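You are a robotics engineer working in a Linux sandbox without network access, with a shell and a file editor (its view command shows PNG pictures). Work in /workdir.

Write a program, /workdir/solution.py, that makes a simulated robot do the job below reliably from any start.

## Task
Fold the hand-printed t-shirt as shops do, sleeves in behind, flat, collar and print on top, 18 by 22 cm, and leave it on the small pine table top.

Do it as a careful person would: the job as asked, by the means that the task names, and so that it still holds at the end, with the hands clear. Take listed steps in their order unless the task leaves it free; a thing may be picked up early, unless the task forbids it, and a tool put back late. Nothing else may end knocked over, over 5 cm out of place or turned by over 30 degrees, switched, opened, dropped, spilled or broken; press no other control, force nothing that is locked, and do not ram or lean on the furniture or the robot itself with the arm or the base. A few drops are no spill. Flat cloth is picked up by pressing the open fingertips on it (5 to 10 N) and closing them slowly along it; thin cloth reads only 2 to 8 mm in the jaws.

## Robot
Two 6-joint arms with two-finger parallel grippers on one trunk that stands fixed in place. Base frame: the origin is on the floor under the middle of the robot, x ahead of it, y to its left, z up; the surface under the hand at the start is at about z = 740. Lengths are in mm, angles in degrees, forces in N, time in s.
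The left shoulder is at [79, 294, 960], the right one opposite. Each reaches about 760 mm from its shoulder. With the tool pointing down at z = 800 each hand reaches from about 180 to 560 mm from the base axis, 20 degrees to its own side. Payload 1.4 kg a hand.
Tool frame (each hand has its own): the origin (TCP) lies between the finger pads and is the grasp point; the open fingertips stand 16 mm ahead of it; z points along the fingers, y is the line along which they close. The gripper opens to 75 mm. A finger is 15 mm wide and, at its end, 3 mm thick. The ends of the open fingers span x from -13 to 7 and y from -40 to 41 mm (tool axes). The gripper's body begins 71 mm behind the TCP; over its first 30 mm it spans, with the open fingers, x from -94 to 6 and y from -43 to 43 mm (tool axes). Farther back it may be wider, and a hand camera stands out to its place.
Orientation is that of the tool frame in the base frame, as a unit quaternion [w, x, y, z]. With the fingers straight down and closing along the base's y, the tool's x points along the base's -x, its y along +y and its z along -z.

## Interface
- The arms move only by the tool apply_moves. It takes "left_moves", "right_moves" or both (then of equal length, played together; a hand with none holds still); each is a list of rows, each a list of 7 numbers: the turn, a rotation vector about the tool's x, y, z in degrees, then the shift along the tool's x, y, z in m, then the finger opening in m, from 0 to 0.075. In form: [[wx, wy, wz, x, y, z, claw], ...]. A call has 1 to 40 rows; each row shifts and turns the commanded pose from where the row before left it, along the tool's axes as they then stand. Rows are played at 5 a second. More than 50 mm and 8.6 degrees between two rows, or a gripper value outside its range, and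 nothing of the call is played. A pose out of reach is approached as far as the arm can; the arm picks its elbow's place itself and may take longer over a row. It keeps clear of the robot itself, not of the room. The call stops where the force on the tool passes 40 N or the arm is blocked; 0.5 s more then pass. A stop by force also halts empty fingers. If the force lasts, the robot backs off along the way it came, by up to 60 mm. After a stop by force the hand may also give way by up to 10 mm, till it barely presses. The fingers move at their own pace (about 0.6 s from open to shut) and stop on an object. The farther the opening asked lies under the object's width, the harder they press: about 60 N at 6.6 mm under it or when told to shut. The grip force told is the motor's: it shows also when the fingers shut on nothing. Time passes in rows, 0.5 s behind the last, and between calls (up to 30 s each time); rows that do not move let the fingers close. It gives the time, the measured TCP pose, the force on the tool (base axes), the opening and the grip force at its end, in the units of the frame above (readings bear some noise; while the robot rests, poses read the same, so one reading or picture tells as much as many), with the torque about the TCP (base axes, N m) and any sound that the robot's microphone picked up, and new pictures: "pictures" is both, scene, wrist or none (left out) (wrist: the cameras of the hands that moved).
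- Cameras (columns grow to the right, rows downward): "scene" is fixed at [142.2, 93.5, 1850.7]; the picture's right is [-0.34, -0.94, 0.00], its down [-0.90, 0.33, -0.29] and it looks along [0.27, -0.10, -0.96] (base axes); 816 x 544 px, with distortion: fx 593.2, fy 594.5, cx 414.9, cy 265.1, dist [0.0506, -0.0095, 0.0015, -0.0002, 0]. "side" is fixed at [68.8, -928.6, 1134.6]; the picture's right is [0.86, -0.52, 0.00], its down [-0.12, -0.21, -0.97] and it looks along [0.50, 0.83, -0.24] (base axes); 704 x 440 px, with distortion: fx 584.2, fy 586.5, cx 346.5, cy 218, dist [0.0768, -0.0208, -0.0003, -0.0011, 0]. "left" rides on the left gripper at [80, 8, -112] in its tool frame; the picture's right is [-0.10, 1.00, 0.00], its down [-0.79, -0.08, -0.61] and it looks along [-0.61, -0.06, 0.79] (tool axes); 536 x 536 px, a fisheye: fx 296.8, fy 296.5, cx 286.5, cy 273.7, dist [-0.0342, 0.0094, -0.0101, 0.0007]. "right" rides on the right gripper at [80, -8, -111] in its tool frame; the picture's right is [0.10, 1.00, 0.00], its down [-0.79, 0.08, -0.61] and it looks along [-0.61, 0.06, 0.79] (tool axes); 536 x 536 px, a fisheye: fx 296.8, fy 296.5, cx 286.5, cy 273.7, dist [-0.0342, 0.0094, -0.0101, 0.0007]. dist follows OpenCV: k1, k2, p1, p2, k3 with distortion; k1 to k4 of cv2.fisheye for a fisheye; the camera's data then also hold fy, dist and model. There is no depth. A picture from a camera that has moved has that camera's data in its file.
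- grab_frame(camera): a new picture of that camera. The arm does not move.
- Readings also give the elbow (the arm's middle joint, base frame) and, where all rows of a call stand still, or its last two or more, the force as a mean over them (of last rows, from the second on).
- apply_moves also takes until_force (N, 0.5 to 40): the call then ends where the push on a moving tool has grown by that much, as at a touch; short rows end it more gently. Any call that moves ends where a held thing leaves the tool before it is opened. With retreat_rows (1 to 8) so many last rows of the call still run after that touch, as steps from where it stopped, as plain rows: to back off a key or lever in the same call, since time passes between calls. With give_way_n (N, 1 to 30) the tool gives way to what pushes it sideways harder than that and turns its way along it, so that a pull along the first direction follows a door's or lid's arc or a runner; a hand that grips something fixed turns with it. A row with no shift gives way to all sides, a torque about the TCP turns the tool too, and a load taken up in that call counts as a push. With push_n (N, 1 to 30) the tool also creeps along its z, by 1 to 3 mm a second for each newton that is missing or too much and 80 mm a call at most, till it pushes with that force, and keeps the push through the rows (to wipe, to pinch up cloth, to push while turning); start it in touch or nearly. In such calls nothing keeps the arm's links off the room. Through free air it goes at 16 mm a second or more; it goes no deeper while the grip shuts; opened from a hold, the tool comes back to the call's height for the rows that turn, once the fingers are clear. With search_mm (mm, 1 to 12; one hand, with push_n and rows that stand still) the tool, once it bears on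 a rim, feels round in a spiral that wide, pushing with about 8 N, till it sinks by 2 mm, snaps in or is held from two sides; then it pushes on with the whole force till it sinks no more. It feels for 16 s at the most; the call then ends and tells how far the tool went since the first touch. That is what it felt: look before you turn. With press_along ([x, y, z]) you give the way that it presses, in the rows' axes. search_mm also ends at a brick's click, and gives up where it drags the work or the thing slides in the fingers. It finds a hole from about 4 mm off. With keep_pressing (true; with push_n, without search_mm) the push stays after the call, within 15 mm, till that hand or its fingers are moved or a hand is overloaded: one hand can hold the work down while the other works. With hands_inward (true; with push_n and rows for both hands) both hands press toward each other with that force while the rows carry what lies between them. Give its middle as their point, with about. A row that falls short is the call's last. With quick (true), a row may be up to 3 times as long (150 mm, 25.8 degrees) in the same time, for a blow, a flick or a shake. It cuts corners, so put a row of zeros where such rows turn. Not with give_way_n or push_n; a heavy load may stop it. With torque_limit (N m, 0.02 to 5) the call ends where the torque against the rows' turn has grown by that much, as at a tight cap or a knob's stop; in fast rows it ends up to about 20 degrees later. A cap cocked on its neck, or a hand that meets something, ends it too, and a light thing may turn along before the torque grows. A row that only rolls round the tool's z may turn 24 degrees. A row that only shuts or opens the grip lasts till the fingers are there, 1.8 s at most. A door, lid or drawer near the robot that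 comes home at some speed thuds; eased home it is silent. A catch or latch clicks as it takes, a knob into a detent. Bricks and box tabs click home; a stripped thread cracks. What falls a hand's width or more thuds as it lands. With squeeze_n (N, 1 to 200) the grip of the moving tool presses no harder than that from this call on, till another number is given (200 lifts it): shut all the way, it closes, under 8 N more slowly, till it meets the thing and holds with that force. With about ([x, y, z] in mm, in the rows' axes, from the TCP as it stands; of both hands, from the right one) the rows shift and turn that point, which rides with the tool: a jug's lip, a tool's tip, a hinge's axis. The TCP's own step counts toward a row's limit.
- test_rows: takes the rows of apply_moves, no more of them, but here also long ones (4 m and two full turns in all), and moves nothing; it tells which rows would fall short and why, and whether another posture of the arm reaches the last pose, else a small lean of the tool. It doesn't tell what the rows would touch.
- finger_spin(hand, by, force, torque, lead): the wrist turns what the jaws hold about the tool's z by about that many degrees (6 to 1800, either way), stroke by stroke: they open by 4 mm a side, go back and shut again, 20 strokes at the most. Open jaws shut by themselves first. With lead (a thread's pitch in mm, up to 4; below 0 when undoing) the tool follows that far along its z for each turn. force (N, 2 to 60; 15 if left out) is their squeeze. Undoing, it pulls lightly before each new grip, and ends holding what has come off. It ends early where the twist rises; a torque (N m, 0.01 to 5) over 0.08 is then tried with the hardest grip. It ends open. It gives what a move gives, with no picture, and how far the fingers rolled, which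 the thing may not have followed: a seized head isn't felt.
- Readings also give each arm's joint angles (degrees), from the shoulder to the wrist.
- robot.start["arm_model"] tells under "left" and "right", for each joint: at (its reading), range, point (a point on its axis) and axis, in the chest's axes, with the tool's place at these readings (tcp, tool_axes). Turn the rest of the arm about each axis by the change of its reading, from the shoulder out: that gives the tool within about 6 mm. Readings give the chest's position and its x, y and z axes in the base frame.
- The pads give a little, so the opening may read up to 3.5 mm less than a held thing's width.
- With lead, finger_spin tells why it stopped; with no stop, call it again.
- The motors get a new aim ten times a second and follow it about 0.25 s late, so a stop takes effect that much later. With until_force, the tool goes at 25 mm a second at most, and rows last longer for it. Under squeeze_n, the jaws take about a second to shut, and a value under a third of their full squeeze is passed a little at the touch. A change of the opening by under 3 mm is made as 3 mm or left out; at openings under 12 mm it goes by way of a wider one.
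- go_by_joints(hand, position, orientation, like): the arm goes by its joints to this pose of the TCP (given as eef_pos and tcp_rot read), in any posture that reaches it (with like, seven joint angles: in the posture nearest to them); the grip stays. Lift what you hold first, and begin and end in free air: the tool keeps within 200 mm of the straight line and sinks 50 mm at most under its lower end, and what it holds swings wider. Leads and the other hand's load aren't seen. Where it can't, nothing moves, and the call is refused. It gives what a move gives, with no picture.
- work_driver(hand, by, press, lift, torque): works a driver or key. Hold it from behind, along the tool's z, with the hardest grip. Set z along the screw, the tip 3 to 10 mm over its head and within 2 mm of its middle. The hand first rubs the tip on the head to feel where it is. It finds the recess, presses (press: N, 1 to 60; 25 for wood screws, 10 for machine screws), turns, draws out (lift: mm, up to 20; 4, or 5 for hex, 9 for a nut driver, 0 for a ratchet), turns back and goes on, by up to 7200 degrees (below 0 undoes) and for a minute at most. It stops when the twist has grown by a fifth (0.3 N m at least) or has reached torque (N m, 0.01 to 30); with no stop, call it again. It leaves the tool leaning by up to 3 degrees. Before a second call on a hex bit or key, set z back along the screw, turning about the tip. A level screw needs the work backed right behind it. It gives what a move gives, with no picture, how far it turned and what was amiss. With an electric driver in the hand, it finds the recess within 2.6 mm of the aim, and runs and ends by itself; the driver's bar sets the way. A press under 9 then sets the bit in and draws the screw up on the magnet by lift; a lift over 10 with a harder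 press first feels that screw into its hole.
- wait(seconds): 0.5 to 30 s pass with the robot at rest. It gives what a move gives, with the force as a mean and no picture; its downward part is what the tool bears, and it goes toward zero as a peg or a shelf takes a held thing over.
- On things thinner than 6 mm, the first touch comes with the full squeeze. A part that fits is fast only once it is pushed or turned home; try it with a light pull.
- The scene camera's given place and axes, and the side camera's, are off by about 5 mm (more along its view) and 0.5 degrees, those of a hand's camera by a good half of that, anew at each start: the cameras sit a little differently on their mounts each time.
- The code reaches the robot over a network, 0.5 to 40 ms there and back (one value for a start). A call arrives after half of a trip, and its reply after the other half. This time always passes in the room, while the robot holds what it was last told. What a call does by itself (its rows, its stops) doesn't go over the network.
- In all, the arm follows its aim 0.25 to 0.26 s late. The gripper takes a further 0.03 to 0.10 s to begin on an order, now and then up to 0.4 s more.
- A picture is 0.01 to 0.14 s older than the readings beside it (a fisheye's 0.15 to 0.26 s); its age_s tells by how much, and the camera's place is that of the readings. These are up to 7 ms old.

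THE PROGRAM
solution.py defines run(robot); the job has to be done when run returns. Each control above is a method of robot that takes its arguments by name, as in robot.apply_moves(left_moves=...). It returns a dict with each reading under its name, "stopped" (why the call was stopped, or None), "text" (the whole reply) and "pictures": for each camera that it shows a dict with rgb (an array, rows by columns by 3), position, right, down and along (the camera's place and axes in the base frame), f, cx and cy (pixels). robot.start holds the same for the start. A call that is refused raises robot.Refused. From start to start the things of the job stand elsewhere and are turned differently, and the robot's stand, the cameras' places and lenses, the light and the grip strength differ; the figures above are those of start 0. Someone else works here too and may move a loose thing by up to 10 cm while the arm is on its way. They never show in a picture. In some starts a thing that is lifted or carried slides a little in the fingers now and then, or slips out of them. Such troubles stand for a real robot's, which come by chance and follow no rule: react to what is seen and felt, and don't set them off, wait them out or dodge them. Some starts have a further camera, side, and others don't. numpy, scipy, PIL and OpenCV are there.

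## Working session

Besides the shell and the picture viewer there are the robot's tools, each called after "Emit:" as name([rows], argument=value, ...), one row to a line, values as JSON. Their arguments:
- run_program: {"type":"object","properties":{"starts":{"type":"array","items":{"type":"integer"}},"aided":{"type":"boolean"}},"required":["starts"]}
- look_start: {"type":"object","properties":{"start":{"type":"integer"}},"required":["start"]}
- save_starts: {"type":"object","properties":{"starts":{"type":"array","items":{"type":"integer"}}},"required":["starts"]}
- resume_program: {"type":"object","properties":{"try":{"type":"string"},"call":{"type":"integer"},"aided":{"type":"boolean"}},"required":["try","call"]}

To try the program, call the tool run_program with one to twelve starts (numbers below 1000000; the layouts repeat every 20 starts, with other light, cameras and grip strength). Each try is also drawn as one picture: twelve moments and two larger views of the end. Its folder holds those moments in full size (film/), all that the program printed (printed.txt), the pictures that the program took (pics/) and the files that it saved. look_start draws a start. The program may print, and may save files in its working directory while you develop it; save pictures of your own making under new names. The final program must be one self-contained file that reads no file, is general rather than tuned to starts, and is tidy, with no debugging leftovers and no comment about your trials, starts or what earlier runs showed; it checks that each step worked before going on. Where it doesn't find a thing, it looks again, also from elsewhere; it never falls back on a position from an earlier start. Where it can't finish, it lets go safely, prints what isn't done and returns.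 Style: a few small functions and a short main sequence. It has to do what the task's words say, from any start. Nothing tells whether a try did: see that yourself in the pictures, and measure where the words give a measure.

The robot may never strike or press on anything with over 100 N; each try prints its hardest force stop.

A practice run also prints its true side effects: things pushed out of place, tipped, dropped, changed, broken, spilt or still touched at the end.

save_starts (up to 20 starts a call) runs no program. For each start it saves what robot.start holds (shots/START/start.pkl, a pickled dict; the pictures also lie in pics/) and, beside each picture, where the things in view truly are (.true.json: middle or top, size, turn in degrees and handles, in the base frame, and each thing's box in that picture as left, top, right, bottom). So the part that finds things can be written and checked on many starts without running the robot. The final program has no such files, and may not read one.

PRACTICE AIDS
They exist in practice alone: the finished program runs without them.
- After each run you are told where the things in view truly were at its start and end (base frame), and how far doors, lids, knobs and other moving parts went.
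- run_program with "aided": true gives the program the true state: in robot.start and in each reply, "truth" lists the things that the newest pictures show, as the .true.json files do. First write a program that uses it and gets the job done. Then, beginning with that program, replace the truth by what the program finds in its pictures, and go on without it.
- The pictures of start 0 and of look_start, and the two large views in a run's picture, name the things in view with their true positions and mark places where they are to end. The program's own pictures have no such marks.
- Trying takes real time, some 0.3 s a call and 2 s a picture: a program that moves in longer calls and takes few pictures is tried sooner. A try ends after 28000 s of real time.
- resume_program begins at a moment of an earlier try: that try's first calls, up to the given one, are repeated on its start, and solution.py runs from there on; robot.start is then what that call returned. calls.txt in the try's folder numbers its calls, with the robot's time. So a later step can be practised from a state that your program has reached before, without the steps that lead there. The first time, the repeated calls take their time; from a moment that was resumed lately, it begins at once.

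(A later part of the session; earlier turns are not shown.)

```bash
cd /workdir; cat dev/p_head.py; cat dev/p_see.py
```

```text
"""Shop-fold a t-shirt that lies back up on the table.

Each side is laid over the back with its sleeve, and then the chest over the hem. Before each fold
the shirt is slid to where both hands reach it, and after each step it is looked at again.

Lengths are in mm, angles in degrees and forces in N. Places on the shirt are (u, v): u runs from
the middle of the hem to the collar, v across it to the left.
"""
from collections import namedtuple
from contextlib import suppress
from functools import partial

import cv2
import numpy as np
from scipy import ndimage
from scipy.optimize import least_squares
from scipy.spatial.transform import Rotation

Pose = namedtuple("Pose", "tip rot gap")
Grip = namedtuple("Grip", "outer inward opening rot")    # where the outer finger starts, and the way it closes
Hold = namedtuple("Hold", "u v pulled yaw")    # the point of the cloth in a hand, and how far the pinch pulled it out
Place = namedtuple("Place", "middle heading spots turn swerve lean back", defaults=[-15, 0, 0, 0])
SideFold = namedtuple("SideFold", "side bite dip allowance sweep_height")

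# The job
WIDTH, LENGTH, TOLERANCE = 180.0, 220.0, 20
PRINT_REACH = 117    # how far from the last fold the print shows when nothing lies on it
TABLE_Z = 740.0
WORK_MIDDLE = np.array([450.0, -70.0])
OVERHANG_X = 220    # cloth is looked for from here on, even if the table begins farther off
GRID_ORIGIN, GRID_SHAPE = np.array([50.0, -750.0]), (900, 1300)    # top view, 1 mm a pixel

# The robot
HANDS = ("left", "right")
SIDE = {"left": 1, "right": -1}
SHOULDER = {"left": np.array([60.0, 300.0]), "right": np.array([60.0, -300.0])}
TIP = np.array([-3.0, 0.0, 16.0])    # middle of the fingertips, tool axes
CAMERA_END = np.array([105.0, 0.0, -112.0])    # outer end of a hand's camera, tool axes
STAND_FRONT, STAND_TOP = 145, 890    # with room to spare
REST_REACH, REST_Z = 261, 1000.0    # of a hand that is out of the way, from its shoulder
REST_SWING, BACK_SWING = 57.5, 105
LOOKOUT = np.array([300.0, 120.0, 1040.0])    # of the left hand
EASY_STRETCH, MAX_STRETCH = 492, 503
MAX_TILT, MAX_PINCH_TILT = 36, 20
STIFFNESS = 0.7    # of an arm, N per mm
FIRST_LEEWAY = np.array([10, 10, 10, 4, 4, 4.0])    # how far a hand may be from its readings: shift, turn
LATER_LEEWAY = np.array([6, 6, 6, 1, 1, 1.0])
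SLIDE_FORCE, PINCH_FORCE, CREASE_FORCE, PAT_FORCE = 2, 7.5, 12, 8

# The side folds, for which the left hand takes the hem and the right one the cuff. The outer finger
# starts at bite from the cloth's corner; dip rolls it down where the arm's give would lift it.
FIRST_SIDE = SideFold(side=-1, bite={"left": (0, -5), "right": (4.5, 0)}, dip={"left": 0, "right": 0},
                      allowance={"left": 3, "right": 6}, sweep_height={"left": 17, "right": 15})
SECOND_SIDE = SideFold(side=1, bite={"left": (0, -5), "right": (8, -5)}, dip={"left": 0, "right": 3},
                       allowance={"left": -16, "right": -7}, sweep_height={"left": 21, "right": 19})
HEM_U = 30
OUTWARD = {"left": 90, "right": 76}    # headings on the shirt: square to the body's edge, and down the sleeve
OPENING = {"left": 30, "right": 33}
LET_GO_ANGLE = {"left": 140, "right": 160}    # of the swing about the crease
SLACK = {"left": 14, "right": 24}    # given to the cloth late in that swing, so that it drags nothing
RUN_UP = {"left": 22, "right": 32}
SWEEP_LINES = ({"left": 8, "right": -12}, {"right": -34})    # along u, from where the hands held the cloth

# The last fold
CREASE_SPOTS = ((215, 76), (245, 76), (275, 76), (305, 76))    # (u, v) on either side
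SHOULDER_BITE = {"left": (10, 8), "right": (-7, -13)}    # from the strip's upper corners
LIFT_X, LIFT_HEIGHT = 275, 230
LAY_ANGLES, LAY_ASIDE = (90, 160), (-20, -3)    # the swing about the crease, and its v at either end
SPREAD, FOLD_ALLOWANCE = 4, 12
RELEASE_GAP, FOLLOW_THROUGH = 24, np.array([-50, 0, -10])
STROKE_HEIGHTS = (33, 29, 25)
LEAN = {"left": -80, "right": 30}
PATS = ((90, 68), (-18, 68), (28, 55))    # u below 0 is counted from the fold


class Trouble(Exception):
    """The job cannot go on."""


class Mishap(Trouble):
    """A step went wrong, but may be tried again."""


class Slip(Mishap):
    """The cloth has left a hand."""


# ---------------------------------------------------------------- seeing

def project(camera, points):
    """Pixels of base-frame points."""
    axes = np.array([camera["right"], camera["down"], camera["along"]])
    x, y, z = np.moveaxis((points - camera["position"]) @ axes.T, -1, 0)
    k = camera["dist"]
    if camera["model"] == "fisheye":
        r = np.hypot(x, y) + 1e-9
        t = np.arctan2(r, z)
        scale = t * np.polyval([k[3], k[2], k[1], k[0], 1], t * t) / r
        a, b = x * scale, y * scale
    else:
        x, y = x / z, y / z
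        r2 = x * x + y * y
        scale = np.polyval([k[4], k[1], k[0], 1], r2)
        a = x * scale + 2 * k[2] * x * y + k[3] * (r2 + 2 * x * x)
        b = y * scale + 2 * k[3] * x * y + k[2] * (r2 + 2 * y * y)
    return np.stack([camera["f"] * a + camera["cx"], camera["fy"] * b + camera["cy"]], -1)


def fisheye_rays(camera, pixels):
    """Base-frame directions of a hand camera's pixels."""
    a = (pixels[:, 0] - camera["cx"]) / camera["f"]
    b = (pixels[:, 1] - camera["cy"]) / camera["fy"]
    k, bent = camera["dist"], np.hypot(a, b) + 1e-9
    t = bent
    for _ in range(8):
        t = bent / np.polyval([k[3], k[2], k[1], k[0], 1], t * t)
    local = np.stack([np.sin(t) * a / bent, np.sin(t) * b / bent, np.cos(t)], -1)
    return local @ np.array([camera["right"], camera["down"], camera["along"]])


def top_view(camera, z):
    """The picture laid onto the level plane at height z; black where it shows nothing."""
    x, y = np.indices(GRID_SHAPE) + GRID_ORIGIN[:, None, None]
    pixels = project(camera, np.dstack([x, y, np.full(GRID_SHAPE, z)])).astype(np.float32)
    return cv2.remap(np.ascontiguousarray(camera["rgb"]), pixels[..., 0], pixels[..., 1], cv2.INTER_LINEAR)


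def paleness(rgb):
    """Blue over red, which is low on wood and high on the cloth, and the red itself."""
    rgb = cv2.GaussianBlur(rgb.astype(np.float32), (0, 0), 1.0)
    return (rgb[..., 2] + 2) / (rgb[..., 0] + 2), rgb[..., 0]


def split_level(values):
    """The paleness that parts wood from cloth."""
    return cv2.threshold(np.clip(values * 200, 0, 255).astype(np.uint8), 0, 255, cv2.THRESH_OTSU)[0] / 200


def disc(radius):
    return cv2.getStructuringElement(cv2.MORPH_ELLIPSE, (2 * radius + 1, 2 * radius + 1))


def grown(mask, radius):
    """A mask widened by radius, or narrowed where that is below 0."""
    change = cv2.dilate if radius > 0 else cv2.erode
    return change(mask.astype(np.uint8), disc(abs(radius))) > 0


def signed_distance(mask):
    """Distance from a mask's outline, above 0 inside it."""
    inside, outside = (cv2.distanceTransform(m.astype(np.uint8), cv2.DIST_L2, cv2.DIST_MASK_PRECISE)
                       for m in (mask, ~mask))
    return cv2.GaussianBlur(np.where(mask, inside - 0.5, 0.5 - outside).astype(float), (0, 0), 1.0)


def sample(grid, points):
    """Values of a top-view array at base-frame points."""
    return ndimage.map_coordinates(grid, (points[:, :2] - GRID_ORIGIN).T, order=1, mode="nearest")


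def extent(mask):
    """The rows at which a mask's columns mostly begin and end."""
    return int(np.median(mask.argmax(axis=0))), len(mask) - int(np.percentile(mask[::-1].argmax(axis=0), 25))


class Sight:
    """The shirt as a camera shows it: the pale patch that wood surrounds, on the table top if that is known."""

    def __init__(self, camera, z, table=True):
        self.z, self.eye, self.rgb = z, np.array(camera["position"]), top_view(camera, z)
        pale, red = paleness(self.rgb)
        shown = grown(self.rgb.any(axis=2), -3)
        lit = shown & (red > 0.5 * np.percentile(red[shown], 90))
        self.level = split_level(pale[lit])
        self.wood = lit & table & (pale < self.level)
        labels, _ = ndimage.label(grown(grown(lit & table & (pale >= self.level), -4), 4))
        best, self.mask = 0, None
        for label in np.nonzero(np.bincount(labels.ravel())[1:] > 8000)[0] + 1:
            patch = ndimage.binary_fill_holes(labels == label)
            share = self.wood[grown(patch, 12) & ~grown(patch, 6) & table].mean()
            off = np.linalg.norm(np.argwhere(patch).mean(axis=0) + GRID_ORIGIN - WORK_MIDDLE)
            score = share ** 4 * patch.sum() / (1 + (off / 200) ** 2)
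            if share > 0.6 and score > best:
                best, self.mask = score, patch
        if self.mask is None:
            raise Trouble("the shirt is not in view")
        self.points = np.argwhere(self.mask) + GRID_ORIGIN
        self.depth = signed_distance(self.mask)
        self.clear = grown(grown(self.wood | self.mask, 5), -12)
        self.outline = np.argwhere(self.mask & ~grown(self.mask, -1) & self.clear) + GRID_ORIGIN

    def footprint(self, height):
        """The points under a thing of this height, whose top a slanted view shows beyond its far edge."""
        eye, over = self.eye[:2], self.eye[2] - self.z
        return self.points[sample(self.depth, eye + (self.points - eye) * over / (over - height)) > -0.5]

    def table(self):
        """The table top that the shirt lies on, as a mask, and the x of its near edge."""
        green = cv2.GaussianBlur(self.rgb[..., 1], (0, 0), 3)
        ring = self.wood & grown(self.mask, 30)
        top = grown(self.mask, 8) | (self.wood & (green > 0.75 * np.median(green[ring])))
        labels, _ = ndimage.label(grown(grown(top, -6), 6))
        top = labels == np.bincount(labels[self.mask]).argmax()
        near, far = extent(top[:, self.mask.any(axis=0)])
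        right, left = extent(top[self.mask.any(axis=1)].T)
        top[:], top[min(near + 3, int(OVERHANG_X - GRID_ORIGIN[0])):far - 3, right + 3:left - 3] = False, True
        return top, near + GRID_ORIGIN[0]

    def cloth_and_wood(self, camera):
        """Where a newer picture plainly shows cloth, and where wood; the arms are neither."""
        pale, red = paleness(top_view(camera, self.z))
        before = self.rgb[..., 0]
        return ((pale >= self.level) & (red > 0.75 * np.median(before[self.mask])),
                (pale < self.level) & (red > 0.6 * np.median(before[self.wood])))

    def outdated_by(self, camera):
        """Whether a newer picture from the same place shows wood where the cloth was."""
        if np.linalg.norm(camera["position"] - self.eye) > 10:
            return False
        _, wood = self.cloth_and_wood(camera)
        log("bare", round(100 * wood[(self.depth > 7) & (self.depth < 14)].mean(), 1))  #DBG
        return wood[(self.depth > 7) & (self.depth < 14)].mean() > 0.08


def unit(angle):
    return np.array([np.cos(np.radians(angle)), np.sin(np.radians(angle))])


def heading_of(direction):
    return np.degrees(np.arctan2(direction[1], direction[0]))


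def wrapped(angle):
    return (angle + 180) % 360 - 180


class Frame:
    """Where the shirt lies: the middle of its hem and the heading from there to the collar."""

    def __init__(self, origin, heading, side=1):
        self.origin, self.heading = np.array(origin, float), heading
        self.axes = np.array([unit(heading), unit(heading + 90 * side)])

    def towards(self, side):
        """This frame with v counted towards one side."""
        return Frame(self.origin, self.heading, side)

    def world(self, uv):
        return self.origin + np.asarray(uv) @ self.axes

    def local(self, xy):
        return (np.asarray(xy) - self.origin) @ self.axes.T

    @classmethod
    def placing(cls, uv, xy, heading):
        """The frame with this heading that puts the shirt's point uv at xy."""
        return cls(np.asarray(xy) - cls((0, 0), heading).world(uv), heading)


def open_shirt_frame(sight):
    """The frame of a shirt that lies open: its line of symmetry, towards the wider end."""
    middle = sight.points.mean(axis=0)

    def mirror_misses(x):
        frame = Frame(middle + x[1] * unit(x[0] + 90), x[0])
        return sample(sight.depth, frame.world(frame.local(sight.outline[::4]) * [1, -1]))

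    heading = min(np.arange(0, 180, 3.0), key=lambda a: np.abs(mirror_misses([a, 0])).mean())
    heading, aside = least_squares(mirror_misses, [heading, 0], loss="soft_l1").x
    middle += aside * unit(heading + 90)
    u, v = Frame(middle, heading).local(sight.points).T
    if u[np.abs(v).argmax()] < 0:
        heading, u = heading + 180, -u
    return Frame(middle + np.percentile(u, 0.2) * unit(heading), wrapped(heading))


class Shirt:
    """The measures of the open shirt and its table, taken once, and its frame as last seen."""

    def __init__(self, sight):
        self.frame = open_shirt_frame(sight)
        points = self.frame.local(sight.points)
        u, v = points[:, 0], np.abs(points[:, 1])
        if not (350 < u.max() < 550 and 180 < v.max() < 300):
            raise Trouble("no open shirt is in view")
        self.length = u.max()
        self.reach = {"left": np.percentile(v[u < 0.4 * self.length], 99.5), "right": v.max()}    # of body and sleeve
        self.pattern = Frame((200, -100), 0)
        flat = np.zeros(GRID_SHAPE, np.uint8)
        for side in (1, -1):
            flat[tuple(np.round(self.pattern.world(points * [1, side]) - GRID_ORIGIN).astype(int).T)] = 1
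        self.depth = signed_distance(grown(grown(flat, 2), -2))
        self.sight, self.folded_sides, self.crease = sight, [], None
        self.table, self.table_front = sight.table()

    def inside(self, uv, crease):
        """How far points lie inside the outline, with the folded sides creased that far from the middle."""
        depth = sample(self.depth, self.pattern.world(uv))
        for side in self.folded_sides:
            depth = np.minimum(depth, crease - side * uv[:, 1])
        return depth

    def locate(self, sight):
        """Fit the frame to a new sight, whose outline has to be the expected one."""
        def misses(x):
            return self.inside(Frame(x[:2], x[2]).local(sight.outline[::3]), self.crease or x[3])

        grid = np.argwhere(np.ones((100, 120))) * 5.0 - [20, 300]
        middle = grid[self.inside(grid, WIDTH / 2) > 0].mean(axis=0)
        guesses = [Frame.placing(middle, sight.points.mean(axis=0), self.frame.heading + turn) for turn in (0, -25, 25)]
        best = min((least_squares(misses, [*guess.origin, guess.heading, WIDTH / 2], loss="soft_l1", f_scale=2)
                    for guess in guesses), key=lambda fit: fit.cost)
        log_look(self, sight, best)  #DBG
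        if np.percentile(np.abs(best.fun), 95) > 22 + 9 * len(self.folded_sides):
            raise Trouble("the shirt does not lie flat in the shape it should have")
        self.sight, self.frame, self.crease = sight, Frame(best.x[:2], best.x[2]), self.crease or best.x[3]

    def note_fold(self, side):
        self.folded_sides, self.crease = [*self.folded_sides, side], None

    def edge(self, u, side):
        """How far from the middle the cloth reaches to one side, at this distance from the hem."""
        points = self.frame.local(self.sight.points)
        return np.percentile(side * points[np.abs(points[:, 0] - u) < 8, 1], 99.5)

    def corner(self, heading, within):
        """Where the corner lies that points along a heading on the shirt, within this distance of its top."""
        points = self.frame.local(self.sight.points)
        points = points[points[:, 0] > points[:, 0].max() - within]
        outward = points @ unit(heading)
        return self.frame.world(points[outward > outward.max() - 3].mean(axis=0))

    def next_crease(self, u):
        """How far from the middle the next side has to be creased, for the strip to get its width."""
        return np.clip(WIDTH - self.edge(u, self.folded_sides[0]), 80, 100) if self.folded_sides else WIDTH / 2

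    def follow_lower_half(self):
        """Set the frame along the lower half of the folded strip, which may lie bent."""
        u = self.frame.local(self.sight.points)[:, 0]
        low, high = (self.sight.points[np.abs(u - middle) < 30].mean(axis=0) for middle in (60, 200))
        self.frame = Frame.placing([60, 0], low, heading_of(high - low))

    def follow_hem(self, camera, expected):
        """Set the frame at the hem, after the folded strip was dragged by about the expected length."""
        cloth, wood = self.sight.cloth_and_wood(camera)
        points = self.frame.local(np.argwhere(grown(cloth, 1) & grown(wood, 1))[::2] + GRID_ORIGIN)
        half = (self.edge(40, 1) + self.edge(40, -1)) / 2
        guess = np.array([expected, (self.edge(expected, 1) - self.edge(expected, -1)) / 2, 0])

        def misses(x, points):
            u, v = Frame(x[:2], x[2]).local(points).T
            return np.minimum(u, half - np.abs(v))

        x, points = guess, points[points[:, 0] < expected + 80]
        for gate in (45, 20, 8):
            near = points[np.abs(misses(x, points)) < gate]
            x = least_squares(lambda y: np.r_[misses(y, near) / 3, (y - guess) / [12, 4, 3]], x, loss="soft_l1").x
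        log("   hemfit", guess, x, len(near))  #DBG
        self.frame = Frame(self.frame.world(x[:2]), self.frame.heading + x[2])


class Packet:
    """The folded shirt: its frame (u runs towards the fold), its size, and how far from the fold its print shows."""

    def __init__(self, sight):
        pale = paleness(sight.rgb)[0][sight.mask]
        blue = sight.points[pale > 1.3 * np.median(pale)]
        if len(blue) < 1000:
            raise Trouble("the print is not on top")
        points = sight.footprint(10)
        middle, _, angle = cv2.minAreaRect(points.astype(np.float32))
        heading = angle + 90 * round((heading_of(blue.mean(axis=0) - middle) - angle) / 90)
        self.length, self.width = np.ptp(Frame(middle, heading).local(points), axis=0)
        self.frame = Frame.placing([self.length / 2, 0], middle, heading)
        self.print_reach = self.length - np.percentile(self.frame.local(blue)[:, 0], 1)


def cloth_edges(camera):
    """Pixels where cloth meets wood in a hand's picture, and their steps towards the cloth."""
    pale, red = paleness(camera["rgb"])
    lit = grown(red > 0.4 * np.percentile(red, 90), -3)
    cloth = pale > split_level(pale[lit])
    slope = np.dstack(np.gradient(cv2.GaussianBlur(pale, (0, 0), 1.2))[::-1])
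    steep = np.linalg.norm(slope, axis=2)
    edge = cloth & ~grown(cloth, -1) & lit & (steep > 0.03)
    inward = slope[edge] / steep[edge][:, None]
    return (np.argwhere(edge)[:, ::-1] - 0.5 * inward)[::2], inward[::2]


def match_outline(camera, pivot, sight, guess, leeway):
    """Shift and turn (about pivot) a hand's camera until the cloth's edges lie on the sight's outline.

    Gives these six numbers and how many edge pixels agree with them.
    """
    pixels, inward = cloth_edges(camera)
    rays, inner = fisheye_rays(camera, pixels), fisheye_rays(camera, pixels + inward)

    def hits(x, directions):
        turn = Rotation.from_rotvec(x[3:], degrees=True)
        eye, directions = pivot + x[:3] + turn.apply(camera["position"] - pivot), turn.apply(directions)
        return eye + directions * ((sight.z - eye[2]) / np.minimum(directions[:, 2:], -0.02))

    x = np.array(guess, float)
    for gate in (30, 15, 8, 4, 4):
        on, within = hits(x, rays), hits(x, inner)
        pixel = np.maximum(np.linalg.norm(within - on, axis=1), 0.6)
        miss = sample(sight.depth, on) / pixel
        use = (sample(sight.depth, within) / pixel - miss > 0.4) & (np.abs(miss) < gate) & (pixel < 4)
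        use &= sample(sight.clear.astype(np.float32), on) > 0.5
        if use.sum() < 30:
            return np.array(guess, float), 0

        def misses(y):
            edge = sample(sight.depth, hits(y, rays[use])) / pixel[use]
            return np.r_[0.25 * edge / (1 + (4 * edge / gate) ** 2) ** 0.25, (y - guess) / leeway]

        x = least_squares(misses, x, max_nfev=20).x
    return x, int(use.sum())


def fingertip_offset(camera, tcp, rot, gap):
    """How far from their nominal place (tool axes) the hand's camera shows the fingertips."""
    red, found = cv2.GaussianBlur(camera["rgb"][..., 0].astype(np.float32), (0, 0), 0.7), []
    for side in (1, -1):
        nominal = np.array([5.0, side * (gap / 2 + 2), TIP[2]])
        column, row = np.round(project(camera, tcp + rot.apply(nominal))).astype(int) - 28
        window = red[row:row + 56, column:column + 56]
        low, high = np.percentile(window, 3), np.percentile(window[:10], 20)
        dark = np.argwhere(window < low + 0.35 * (high - low))
        if high < 2 * low or dark[:, 0].min() == 0:
            return None
        end = dark[dark[:, 0] < dark[:, 0].min() + 3]
        pixel = np.array([[column + end[:, 1].mean(), row + end[:, 0].min()]])
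        ray, eye = rot.inv().apply(fisheye_rays(camera, pixel)[0]), rot.inv().apply(camera["position"] - tcp)
        found.append(eye + ray * (TIP[2] - eye[2]) / ray[2] - nominal)
    return np.mean(found, axis=0) if np.linalg.norm(found[0] - found[1]) < 4 else None
```

```bash
cd /workdir; cat dev/p_move.py; cat dev/build.py; cat dev/t36.py; cat dev/t8.py
```

```text
# ---------------------------------------------------------------- moving

def above(xy, height):
    return np.array([xy[0], xy[1], TABLE_Z + height])


def tool(yaw, tilt=0.0, towards=0.0):
    """Fingers down and closing across the heading yaw, their ends swung out by tilt towards a heading."""
    swing = Rotation.from_rotvec(tilt * np.r_[unit(towards - 90), 0], degrees=True)
    return swing * Rotation.from_euler("yz", [180, yaw], degrees=True)


def closing_yaw(hand, xy, closing):
    """Of the two yaws that close the fingers along a heading, the one that faces away from the shoulder."""
    outward = heading_of(xy - SHOULDER[hand])
    return outward + (closing - outward) % 180 - 90


def stretch(hand, tcp):
    """How far the arm's two long links must span for a pose of the TCP."""
    wrist = tcp.tip - tcp.rot.apply([44, 0, 166])
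    out, along = wrist[:2] - SHOULDER[hand], tcp.rot.apply([0, 0, 1])
    last = np.array([along[:2] @ out / np.linalg.norm(out), along[2]])
    return np.linalg.norm([np.linalg.norm(out) - 20, wrist[2] - 960] - 74 * last / np.linalg.norm(last))


def near_stand(tcp):
    """Whether the hand's camera would be close to the plate that the arms stand on."""
    x, _, z = tcp.tip + tcp.rot.apply(CAMERA_END)
    return x < STAND_FRONT and z < STAND_TOP


def resting_pose(hand, swing):
    """A hand out of the way, with its arm swung outward by this angle."""
    xy = SHOULDER[hand] + REST_REACH * unit(SIDE[hand] * swing)
    return Pose(np.r_[xy, REST_Z], tool(SIDE[hand] * (swing - 7.5)), 0)


def rows_between(start, end, count):
    """Rows of apply_moves that lead straight from one TCP pose to another."""
    turn = (start.rot.inv() * end.rot).as_rotvec() / count
    step = (end.tip - start.tip) / count / 1000
    return [[*np.degrees(turn), *(start.rot * Rotation.from_rotvec(k * turn)).inv().apply(step), end.gap / 1000]
            for k in range(count)]


class Arms:
    """Moves the fingertips to poses in the room, allowing for what the readings are off by."""

    def __init__(self, robot):
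        self.robot, self.reply = robot, robot.start
        self.aim = {hand: self.read(hand) for hand in HANDS}
        self.error = {hand: np.zeros(6) for hand in HANDS}
        self.leeway = {hand: FIRST_LEEWAY for hand in HANDS}
        self.offsets = {hand: [] for hand in HANDS}
        for hand in HANDS:
            self.find_fingertips(hand)

    def read(self, hand):
        """The TCP as the readings give it."""
        w, *xyz = self.reply[hand + "_tcp_rot"]
        gap = float(np.clip(self.reply[hand + "_finger_gap"], 0, 75))
        return Pose(np.array(self.reply[hand + "_eef_pos"], float), Rotation.from_quat([*xyz, w]), gap)

    def fingertips(self, hand):
        return TIP + np.median(self.offsets[hand] or [np.zeros(3)], axis=0)

    def in_room(self, hand, tcp):
        shift, turn = self.error[hand][:3], Rotation.from_rotvec(self.error[hand][3:], degrees=True)
        return Pose(tcp.tip + tcp.rot.apply(self.fingertips(hand)) + shift, turn * tcp.rot, tcp.gap)

    def in_readings(self, hand, pose):
        rot = Rotation.from_rotvec(-self.error[hand][3:], degrees=True) * pose.rot
        return Pose(pose.tip - self.error[hand][:3] - rot.apply(self.fingertips(hand)), rot, pose.gap)

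    def actual(self, hand):
        return self.in_room(hand, self.read(hand))

    def aimed(self, hand):
        return self.in_room(hand, self.aim[hand])

    def lag(self, hand):
        """How far the fingertips are short of their aim."""
        return self.aimed(hand).tip - self.actual(hand).tip

    def reaching(self, hand, tip, yaw, least_tilt=0):
        """The most upright pose of the shut hand, with this yaw, that reaches a point."""
        for tilt in range(least_tilt, MAX_TILT + 1):
            pose = Pose(tip, tool(yaw, tilt, heading_of(tip[:2] - SHOULDER[hand])), 0)
            if stretch(hand, self.in_readings(hand, pose)) < EASY_STRETCH:
                break
        return pose

    def pinching(self, hand, xy, yaw):
        """The most upright turn with this yaw, and both fingertips at one height, that reaches a place."""
        for tilt in range(MAX_PINCH_TILT + 1):
            pose = Pose(above(xy, 0), tool(yaw, tilt, yaw), 0)
            if stretch(hand, self.in_readings(hand, pose)) < EASY_STRETCH:
                break
        return pose.rot

    def within_reach(self, hand, pose):
        """A pose, drawn towards the shoulder as far as the arm's reach demands."""
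        back = np.r_[-unit(heading_of(pose.tip[:2] - SHOULDER[hand])), 0]
        return pose._replace(tip=pose.tip + back * max(0, stretch(hand, self.in_readings(hand, pose)) - MAX_STRETCH))

    def follow(self, paths, step=45, **options):
        """Lead each hand through its list of poses; the lists are of one length."""
        rows = {hand: [] for hand in paths}
        for poses in zip(*paths.values()):
            ends = {hand: self.in_readings(hand, pose) for hand, pose in zip(paths, poses)}
            if any(near_stand(end) for end in ends.values()):
                raise Trouble("a hand would come too near the robot's stand")
            count = 1 + int(max(max(np.linalg.norm(end.tip - self.aim[hand].tip) / step,
                                    np.degrees((self.aim[hand].rot.inv() * end.rot).magnitude()) / 8)
                                for hand, end in ends.items()))
            for hand, end in ends.items():
                rows[hand] += rows_between(self.aim[hand], end, count)
                self.aim[hand] = end
        if "pictures" in options:
            for hand in paths:
                rows[hand] += rows_between(self.aim[hand], self.aim[hand], 2)
        for first in range(0, len(rows[hand]), 40):
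            moves = {hand + "_moves": np.array(rows[hand][first:first + 40]).tolist() for hand in paths}
            self.reply = self.robot.apply_moves(**moves, **options)
            log_call(self, paths, options)  #DBG
            self.check_move(list(paths))

    def check_move(self, hands):
        """After a call that stopped or fell short, aim at where the hands are; raises a Mishap if it matters."""
        stopped = self.reply["stopped"]
        if not stopped and "short" not in self.reply["text"]:
            return
        missed = max(np.linalg.norm(self.lag(hand)) for hand in hands)
        self.aim.update({hand: self.read(hand)._replace(gap=self.aim[hand].gap) for hand in hands})
        if stopped:
            raise (Slip if "left the tool" in stopped else Mishap)(stopped)
        if missed > 120:
            raise Mishap("a hand could not get to its place")

    def move(self, poses, **options):
        self.follow({hand: [pose] for hand, pose in poses.items()}, **options)

    def steer(self, paths):
        """Follow paths, leading each hand by as much as it lags now."""
        self.follow({hand: [pose._replace(tip=pose.tip + self.lag(hand)) for pose in poses]
                     for hand, poses in paths.items()}, step=25)

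    def press(self, paths, force, **options):
        """Follow paths while the fingertips bear on the table."""
        down = np.mean([self.aim[hand].rot.inv().apply([0, 0, -1]) for hand in paths], axis=0)
        self.follow(paths, push_n=force, press_along=(down / np.linalg.norm(down)).tolist(), **options)
        for hand in paths:
            aim, along = self.aim[hand], self.aim[hand].rot.apply(down)
            crept = (self.read(hand).tip[2] - force / STIFFNESS - aim.tip[2]) / along[2]
            self.aim[hand] = aim._replace(tip=aim.tip + crept * along)

    def touch(self, force):
        """Let both hands sink till they bear on the cloth."""
        for _ in range(16):
            before = {hand: self.read(hand).tip[2] for hand in HANDS}
            self.press({hand: [self.aimed(hand)] * 3 for hand in HANDS}, force)
            if all(before[hand] - self.read(hand).tip[2] < 1.5 and self.actual(hand).tip[2] < TABLE_Z + 18
                   and self.reply[hand + "_wrist_force"][2] > 0.4 * force for hand in HANDS):
                return
        raise Mishap("the hands did not come to bear on the table")

    def level(self, hand, height):
        """Take it that the fingertips are now at this height over the table."""
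        self.error[hand][2] += TABLE_Z + height - self.actual(hand).tip[2]

    def find_fingertips(self, hand):
        tcp = self.read(hand)
        offset = fingertip_offset(self.reply["pictures"][hand], tcp.tip, tcp.rot, tcp.gap) if tcp.gap > 25 else None
        if offset is not None:
            self.offsets[hand].append(offset)

    def calibrate(self, hand, sight):
        """Find from the hand's newest picture where it truly is."""
        self.find_fingertips(hand)
        camera, tcp = self.reply["pictures"][hand], self.read(hand)
        pivot = tcp.tip + tcp.rot.apply(self.fingertips(hand))
        error, agreeing = match_outline(camera, pivot, sight, self.error[hand], self.leeway[hand])
        log("calibrate", hand, error, agreeing)  #DBG
        if agreeing:
            self.error[hand], self.leeway[hand] = error, LATER_LEEWAY

    def rise(self, height, gap=None):
        """Lift both hands straight up to at least this height over the table."""
        poses = {}
        for hand in HANDS:
            aim, tip = self.aimed(hand), self.actual(hand).tip
            pose = Pose(above(tip, max(height, tip[2] - TABLE_Z)), aim.rot, aim.gap if gap is None else gap)
            poses[hand] = self.within_reach(hand, pose)
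        self.move(poses, step=25)

    def go_aside(self, hand, swing=REST_SWING):
        """Send a hand to its resting place; tells whether it got there."""
        rest = resting_pose(hand, swing)._replace(gap=self.aim[hand].gap)
        with suppress(self.robot.Refused):
            self.reply = self.robot.go_by_joints(hand=hand, position=rest.tip.tolist(),
                                                 orientation=np.roll(rest.rot.as_quat(), 1).tolist())
        arrived = np.linalg.norm(self.read(hand).tip - rest.tip) < 40
        if not arrived: log("park failed", hand, self.reply["stopped"], self.reply["text"][:300])  #DBG
        self.aim[hand] = rest if arrived else self.read(hand)._replace(gap=rest.gap)
        return arrived

    def park(self):
        """Take the hands out of the scene camera's view of the table, the nearer one first."""
        self.rise(115)
        waiting = sorted(HANDS, key=lambda hand: self.read(hand).tip[0])
        for _ in range(4):
            waiting = [hand for hand in waiting if not self.go_aside(hand)]
            if not waiting:
                return
            self.move({hand: self.aimed(hand)._replace(tip=self.actual(hand).tip + [-15, 45 * SIDE[hand], 25])
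                       for hand in waiting})
        raise Trouble("the hands cannot be taken aside")

    def picture(self, camera):
        return self.robot.grab_frame(camera=camera)["pictures"][camera]

    def view(self, camera):
        """A picture of the table with no arm in the way; one that stands before the scene camera swings back for it."""
        self.park()
        if camera in HANDS:
            self.move({camera: Pose(LOOKOUT * [1, SIDE[camera], 1], tool(0, 15), 75)}, pictures="none")
            return self.picture(camera)
        _, y, z = self.robot.start["pictures"]["scene"]["position"]
        if abs(y) < 0.65 * (z - TABLE_Z):
            return self.picture(camera)
        hand = "left" if y > 0 else "right"
        self.go_aside(hand, BACK_SWING)
        picture = self.picture(camera)
        self.park()
        return picture
import sys; sys.path.insert(0,'/workdir/dev')
import geo, numpy as np
D='/workdir/dev/'
final='final' in sys.argv
job=[a for a in sys.argv[1:] if a!='final'] or ['p_job']
s=''.join(open(D+n+'.py').read() for n in ['p_head','p_see','p_move']+job)
if final:
    s=''.join(l for l in s.splitlines(True) if '#DBG' not in l)
else:
    L=[]
    for i in range(20):
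        h,d,e=geo.frame(geo.truth(i)[1]); L.append([round(float(h[0])),round(float(h[1])),round(float(np.degrees(np.arctan2(d[1],d[0]))),1)])
    s+=open(D+'p_dbg.py').read().replace('@LAYOUTS@',str(L)).replace('@VARIANTS@',open(D+'variants.txt').read())
open('/workdir/solution.py','w').write(s); open(D+'sol.py','w').write(s); compile(s,'s','exec')
import sys; sys.path.insert(0,'/workdir/dev')
from t34 import *
from multiprocessing import Pool
def one(d):
    fs=sorted(glob.glob(f'{d}/pics/*_scene.png')); sh=Shirt(Sight(cam(fs[1]),743)); st=stages(d)
    sh.folded_sides=[-1,1]; sh.frame=Frame((690,70),-163); sh.locate(Sight(cam(st[0]),743,sh.table))
    c={h: sh.corner(-55*SIDE[h],70) for h in HANDS}; top=heading_of(c['right']-c['left'])-90
    w=[round(sh.edge(u,1)+sh.edge(u,-1)) for u in (25,120,220,320)]
    sh.follow_lower_half(); low=sh.frame.heading
    P=Packet(Sight(cam(st[-1]),743,sh.table)); s=Sight(cam(st[-1]),743,sh.table)
    # hem frame as the program finds it
    taken=sh.frame.local((c['left']+c['right'])/2)[0]-20; drawn=sh.frame.world([taken,0])[0]-LIFT_X
    sh.follow_hem(cam(st[1]),drawn+0.6*LIFT_HEIGHT); H=sh.frame
    q=H.local(s.footprint(10)); e=lambda a,b:(round(q[(q[:,0]>a)&(q[:,0]<b),1].min()),round(q[(q[:,0]>a)&(q[:,0]<b),1].max()))
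    pale=paleness(s.rgb)[0][s.mask]; blue=H.local(s.points[pale>1.3*np.median(pale)]).mean(0)
    try: edges=(e(15,50),e(90,130),e(170,200))
    except Exception: edges=None
    return '%s strip %s low %.0f bend %3.0f hem %.0f | final %.0f x %.0f turn %3.0f blue v %3.0f u %.0f edges %s'%(d[-12:].replace('start',''),w,low,wrapped(top-low),H.heading,P.width,P.length,wrapped(P.frame.heading-H.heading),blue[1],blue[0],edges)
ds=[d for r in sys.argv[1:] for d in sorted(glob.glob(f'/workdir/runs/{r}_*')) if not d.endswith('59')]
with Pool(4) as p:
    for l in p.map(one,ds): print(l)
import sys; sys.path.insert(0,'/workdir/dev')
import glob, json, cv2, numpy as np, pickle
from mont import mont
from sol import *
def cam(f):
    c=json.load(open(f[:-4]+'.json')); c={k:(np.array(v) if isinstance(v,list) else v) for k,v in c.items()}; c['rgb']=cv2.imread(f)[...,::-1].copy(); return c
ims=[]
args=sys.argv[1:]; idx=-1
if args[0].lstrip('-').isdigit() and args[0][0]=='-': idx=int(args.pop(0))
if len(args)==1 and '_' not in args[0]: args=sorted([d.split('/')[-1] for d in glob.glob(f'/workdir/runs/{args[0]}_*')],key=lambda d:int(d.split('start')[1]))
for d in args:
    fs=sorted(glob.glob(f'/workdir/runs/{d}/pics/*_scene.png'))
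    table=Sight(cam(fs[1]),743).table()[0]
    try: s=Sight(cam(fs[idx]),743,table)
    except Trouble: continue
    try: P=Packet(s)
    except Trouble: continue
    F=Frame(P.frame.world([P.length/2,0]),P.frame.heading+180)
    uv=np.moveaxis(np.mgrid[140:-140:-0.5,130:-130:-0.5],0,-1); p=(F.world(uv)-GRID_ORIGIN).astype(np.float32)
    im=cv2.remap(s.rgb[...,::-1].copy(),p[...,1],p[...,0],cv2.INTER_CUBIC)
    g=cv2.GaussianBlur(im,(0,0),10); im=cv2.addWeighted(im,1.8,g,-0.95,0)
    t='%s %.0f x %.0f p%.0f'%(d,P.width,P.length,P.print_reach); print(t,end='; ')
    cv2.putText(im,t,(4,20),0,0.8,(255,0,0),2); ims.append(im)
mont(ims,'/workdir/dev/a.png',6 if len(ims)>10 else 5,260)
```

```bash
cd /workdir; python3 dev/t36.py 067 068; python3 dev/t8.py 068; cat dev/variants.txt; cat dev/p_dbg.py
```

```text
/067_60 strip [182, 183, 179, 176] low -163 bend   8 hem -163 | final 187 x 219 turn  11 blue v   4 u 105 edges ((-103, 92), (-87, 107), (-70, 2))
/067_61 strip [173, 166, 156, 151] low -165 bend  -8 hem -165 | final 174 x 216 turn  -0 blue v  -1 u 129 edges ((-78, 94), (-80, 89), (-75, 84))
/067_62 strip [179, 180, 180, 176] low -159 bend   8 hem -161 | final 181 x 219 turn   9 blue v   5 u 130 edges ((-93, 94), (-80, 107), (-67, 115))
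/067_63 strip [182, 181, 174, 179] low -164 bend  12 hem -167 | final 184 x 221 turn   7 blue v   5 u 124 edges ((-92, 91), (-83, 102), (-75, 108))
/067_64 strip [176, 189, 187, 176] low -164 bend   8 hem -164 | final 193 x 213 turn   3 blue v   2 u 127 edges ((-92, 99), (-89, 98), (-85, 106))
/067_65 strip [179, 179, 178, 177] low -164 bend   9 hem -168 | final 182 x 217 turn   5 blue v  -2 u 136 edges ((-89, 93), (-83, 98), (-78, 105))
/067_66 strip [179, 179, 168, 171] low -158 bend -12 hem -157 | final 181 x 222 turn   3 blue v  10 u 148 edges ((-88, 94), (-81, 100), (-75, 103))
/067_67 strip [178, 180, 167, 171] low -169 bend  13 hem -173 | final 180 x 222 turn   7 blue v   2 u 118 edges ((-92, 92), (-81, 102), (-73, 105))
/067_68 strip [184, 187, 181, 182] low -160 bend  13 hem -161 | final 190 x 222 turn   9 blue v   9 u 120 edges ((-100, 96), (-87, 107), (-75, 111))
/067_69 strip [180, 181, 176, 175] low -161 bend   9 hem -161 | final 182 x 212 turn   5 blue v   1 u 121 edges ((-91, 92), (-84, 99), (-76, 100))
/067_70 strip [182, 185, 171, 172] low -159 bend -12 hem -158 | final 184 x 217 turn   8 blue v   9 u 114 edges ((-91, 98), (-79, 108), (-69, 107))
/067_71 strip [176, 180, 175, 172] low -165 bend   1 hem -167 | final 194 x 218 turn   2 blue v  16 u 118 edges ((-91, 103), (-82, 106), (-74, 106))
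/068_72 strip [182, 178, 173, 172] low -158 bend   5 hem -159 | final 185 x 214 turn   7 blue v   5 u 131 edges ((-95, 92), (-85, 101), (-75, 103))
/068_73 strip [180, 177, 171, 172] low -166 bend   8 hem -167 | final 186 x 221 turn   8 blue v  -5 u 126 edges ((-97, 89), (-88, 101), (-74, 104))
/068_74 strip [177, 177, 175, 165] low -162 bend   6 hem -163 | final 179 x 216 turn   9 blue v   9 u 133 edges ((-94, 89), (-82, 100), (-69, 104))
/068_75 strip [177, 181, 170, 174] low -168 bend  14 hem -168 | final 183 x 219 turn   4 blue v  -2 u 121 edges ((-92, 91), (-85, 95), (-81, 95))
/068_76 strip [184, 189, 173, 171] low -170 bend   7 hem -167 | final 190 x 223 turn   2 blue v  -2 u 122 edges ((-94, 96), (-93, 97), (-88, 91))
/068_77 strip [176, 169, 162, 157] low -159 bend -13 hem -154 | final 177 x 216 turn   3 blue v   9 u 143 edges ((-86, 90), (-83, 92), (-78, 87))
/068_78 strip [180, 181, 170, 179] low -163 bend  12 hem -163 | final 182 x 218 turn   6 blue v   7 u 113 edges ((-90, 94), (-82, 103), (-73, 104))
/068_79 strip [177, 176, 167, 176] low -167 bend  17 hem -169 | final 180 x 224 turn   6 blue v   0 u 104 edges ((-92, 89), (-83, 97), (-78, 96))
/068_80 strip [178, 179, 167, 173] low -161 bend -11 hem -162 | final 182 x 222 turn   8 blue v  10 u 125 edges ((-94, 94), (-82, 105), (-71, 109))
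/068_81 strip [178, 183, 177, 176] low -167 bend  13 hem -170 | final 186 x 206 turn -38 blue v -26 u 49 edges None
/068_82 strip [119, 194, 188, 180] low -149 bend  10 hem -151 | final 202 x 224 turn   4 blue v   5 u 117 edges ((-101, 101), (-88, 109), (-74, 112))
/068_83 strip [139, 181, 173, 175] low -164 bend  12 hem -165 | final 184 x 217 turn   7 blue v   4 u 132 edges ((-91, 95), (-81, 105), (-71, 112))
068_start72 185 x 214 p125; 068_start73 186 x 221 p135; 068_start74 179 x 216 p123; 068_start75 183 x 219 p133; 068_start76 190 x 223 p139; 068_start77 177 x 216 p124; 068_start78 182 x 218 p138; 068_start79 180 x 224 p150; 068_start80 182 x 222 p134; 068_start81 186 x 206 p131; 068_start82 202 x 224 p138; 068_start83 184 x 217 p128; {}

import time as _time
np.set_printoptions(precision=1, suppress=True, linewidth=220)
_T0 = _time.time()
_N = [0]
def log(*a):
    with open("log.txt", "a") as f:
        print(*[round(x, 1) if isinstance(x, float) else x for x in a], file=f)
def log_call(arms, paths, options):
    r = arms.reply; _N[0] += 1
    log("[%d] t=%.1f real=%.0f %s stop=%s" % (_N[0], r["time"], _time.time() - _T0, {k: v for k, v in options.items() if k != 'press_along'}, r["stopped"]))
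    if 'short' in r['text']: log('   TEXT', [l for l in r['text'].splitlines() if 'short' in l])
    for h in paths:
        a, c = arms.actual(h), arms.aimed(h)
        log("     ", h[0], "tip", a.tip, "off", a.tip - c.tip, np.degrees((a.rot * c.rot.inv()).as_rotvec()), "F", r[h + "_wrist_force"], "gap", r[h + "_finger_gap"])
def snap(arms, *cams):
    for c in cams:
        try: r = arms.robot.grab_frame(camera=c)
        except Exception: continue
        for t in r.get("truth") or []:
            if "shirt" in t["name"] and c == "scene": log("   truth", {k: v for k, v in t.items() if k not in ("name", "box")})
LAYOUTS = @LAYOUTS@
def layout(shirt):
    d = [np.linalg.norm(shirt.frame.origin - l[:2]) + 4 * abs(shirt.frame.heading - l[2]) for l in LAYOUTS]
    return int(np.argmin(d))

def log_look(shirt, sight, best):
    import copy
    shirt = copy.copy(shirt); shirt.sight, shirt.frame = sight, Frame(best.x[:2], best.x[2]); stray = np.percentile(np.abs(best.fun), 95)
    us = (20, 120, 220, 320, 400)
    try: e = [round(shirt.edge(u, -1) + (shirt.edge(u, 1) if 1 in shirt.folded_sides else 0)) for u in us] if shirt.folded_sides else ""
    except Exception: e = "?"
    save_view(shirt.sight, shirt, "%d_%d" % (len(shirt.folded_sides), round(abs(shirt.frame.heading + 70) / 20)) if shirt.frame.heading > -130 else "turned")
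    log("look", shirt.frame.origin, shirt.frame.heading, "stray", stray, e)
def vary(shirt):
    k = layout(shirt); log("layout", k, VARIANTS.get(k)); globals().update(VARIANTS.get(k, {}))
VARIANTS = @VARIANTS@

def save_view(sight, shirt, tag):
    F = shirt.frame if tag != "end" else Frame.placing([225, 0], sight.points.mean(axis=0), shirt.frame.heading + 180)
    uv = np.moveaxis(np.mgrid[480:-30:-1, 290:-290:-1], 0, -1)
    p = (F.world(uv) - GRID_ORIGIN).astype(np.float32)
    cv2.imwrite("view_%s.png" % tag, cv2.remap(sight.rgb[..., ::-1].copy(), p[..., 1], p[..., 0], cv2.INTER_LINEAR))

FORCED = []

def logged(measure, arms):
    def f():
        p = measure(); log("PACKET", p.width, p.length, p.print_reach); snap(arms, "side", "scene"); return p
    return f
```

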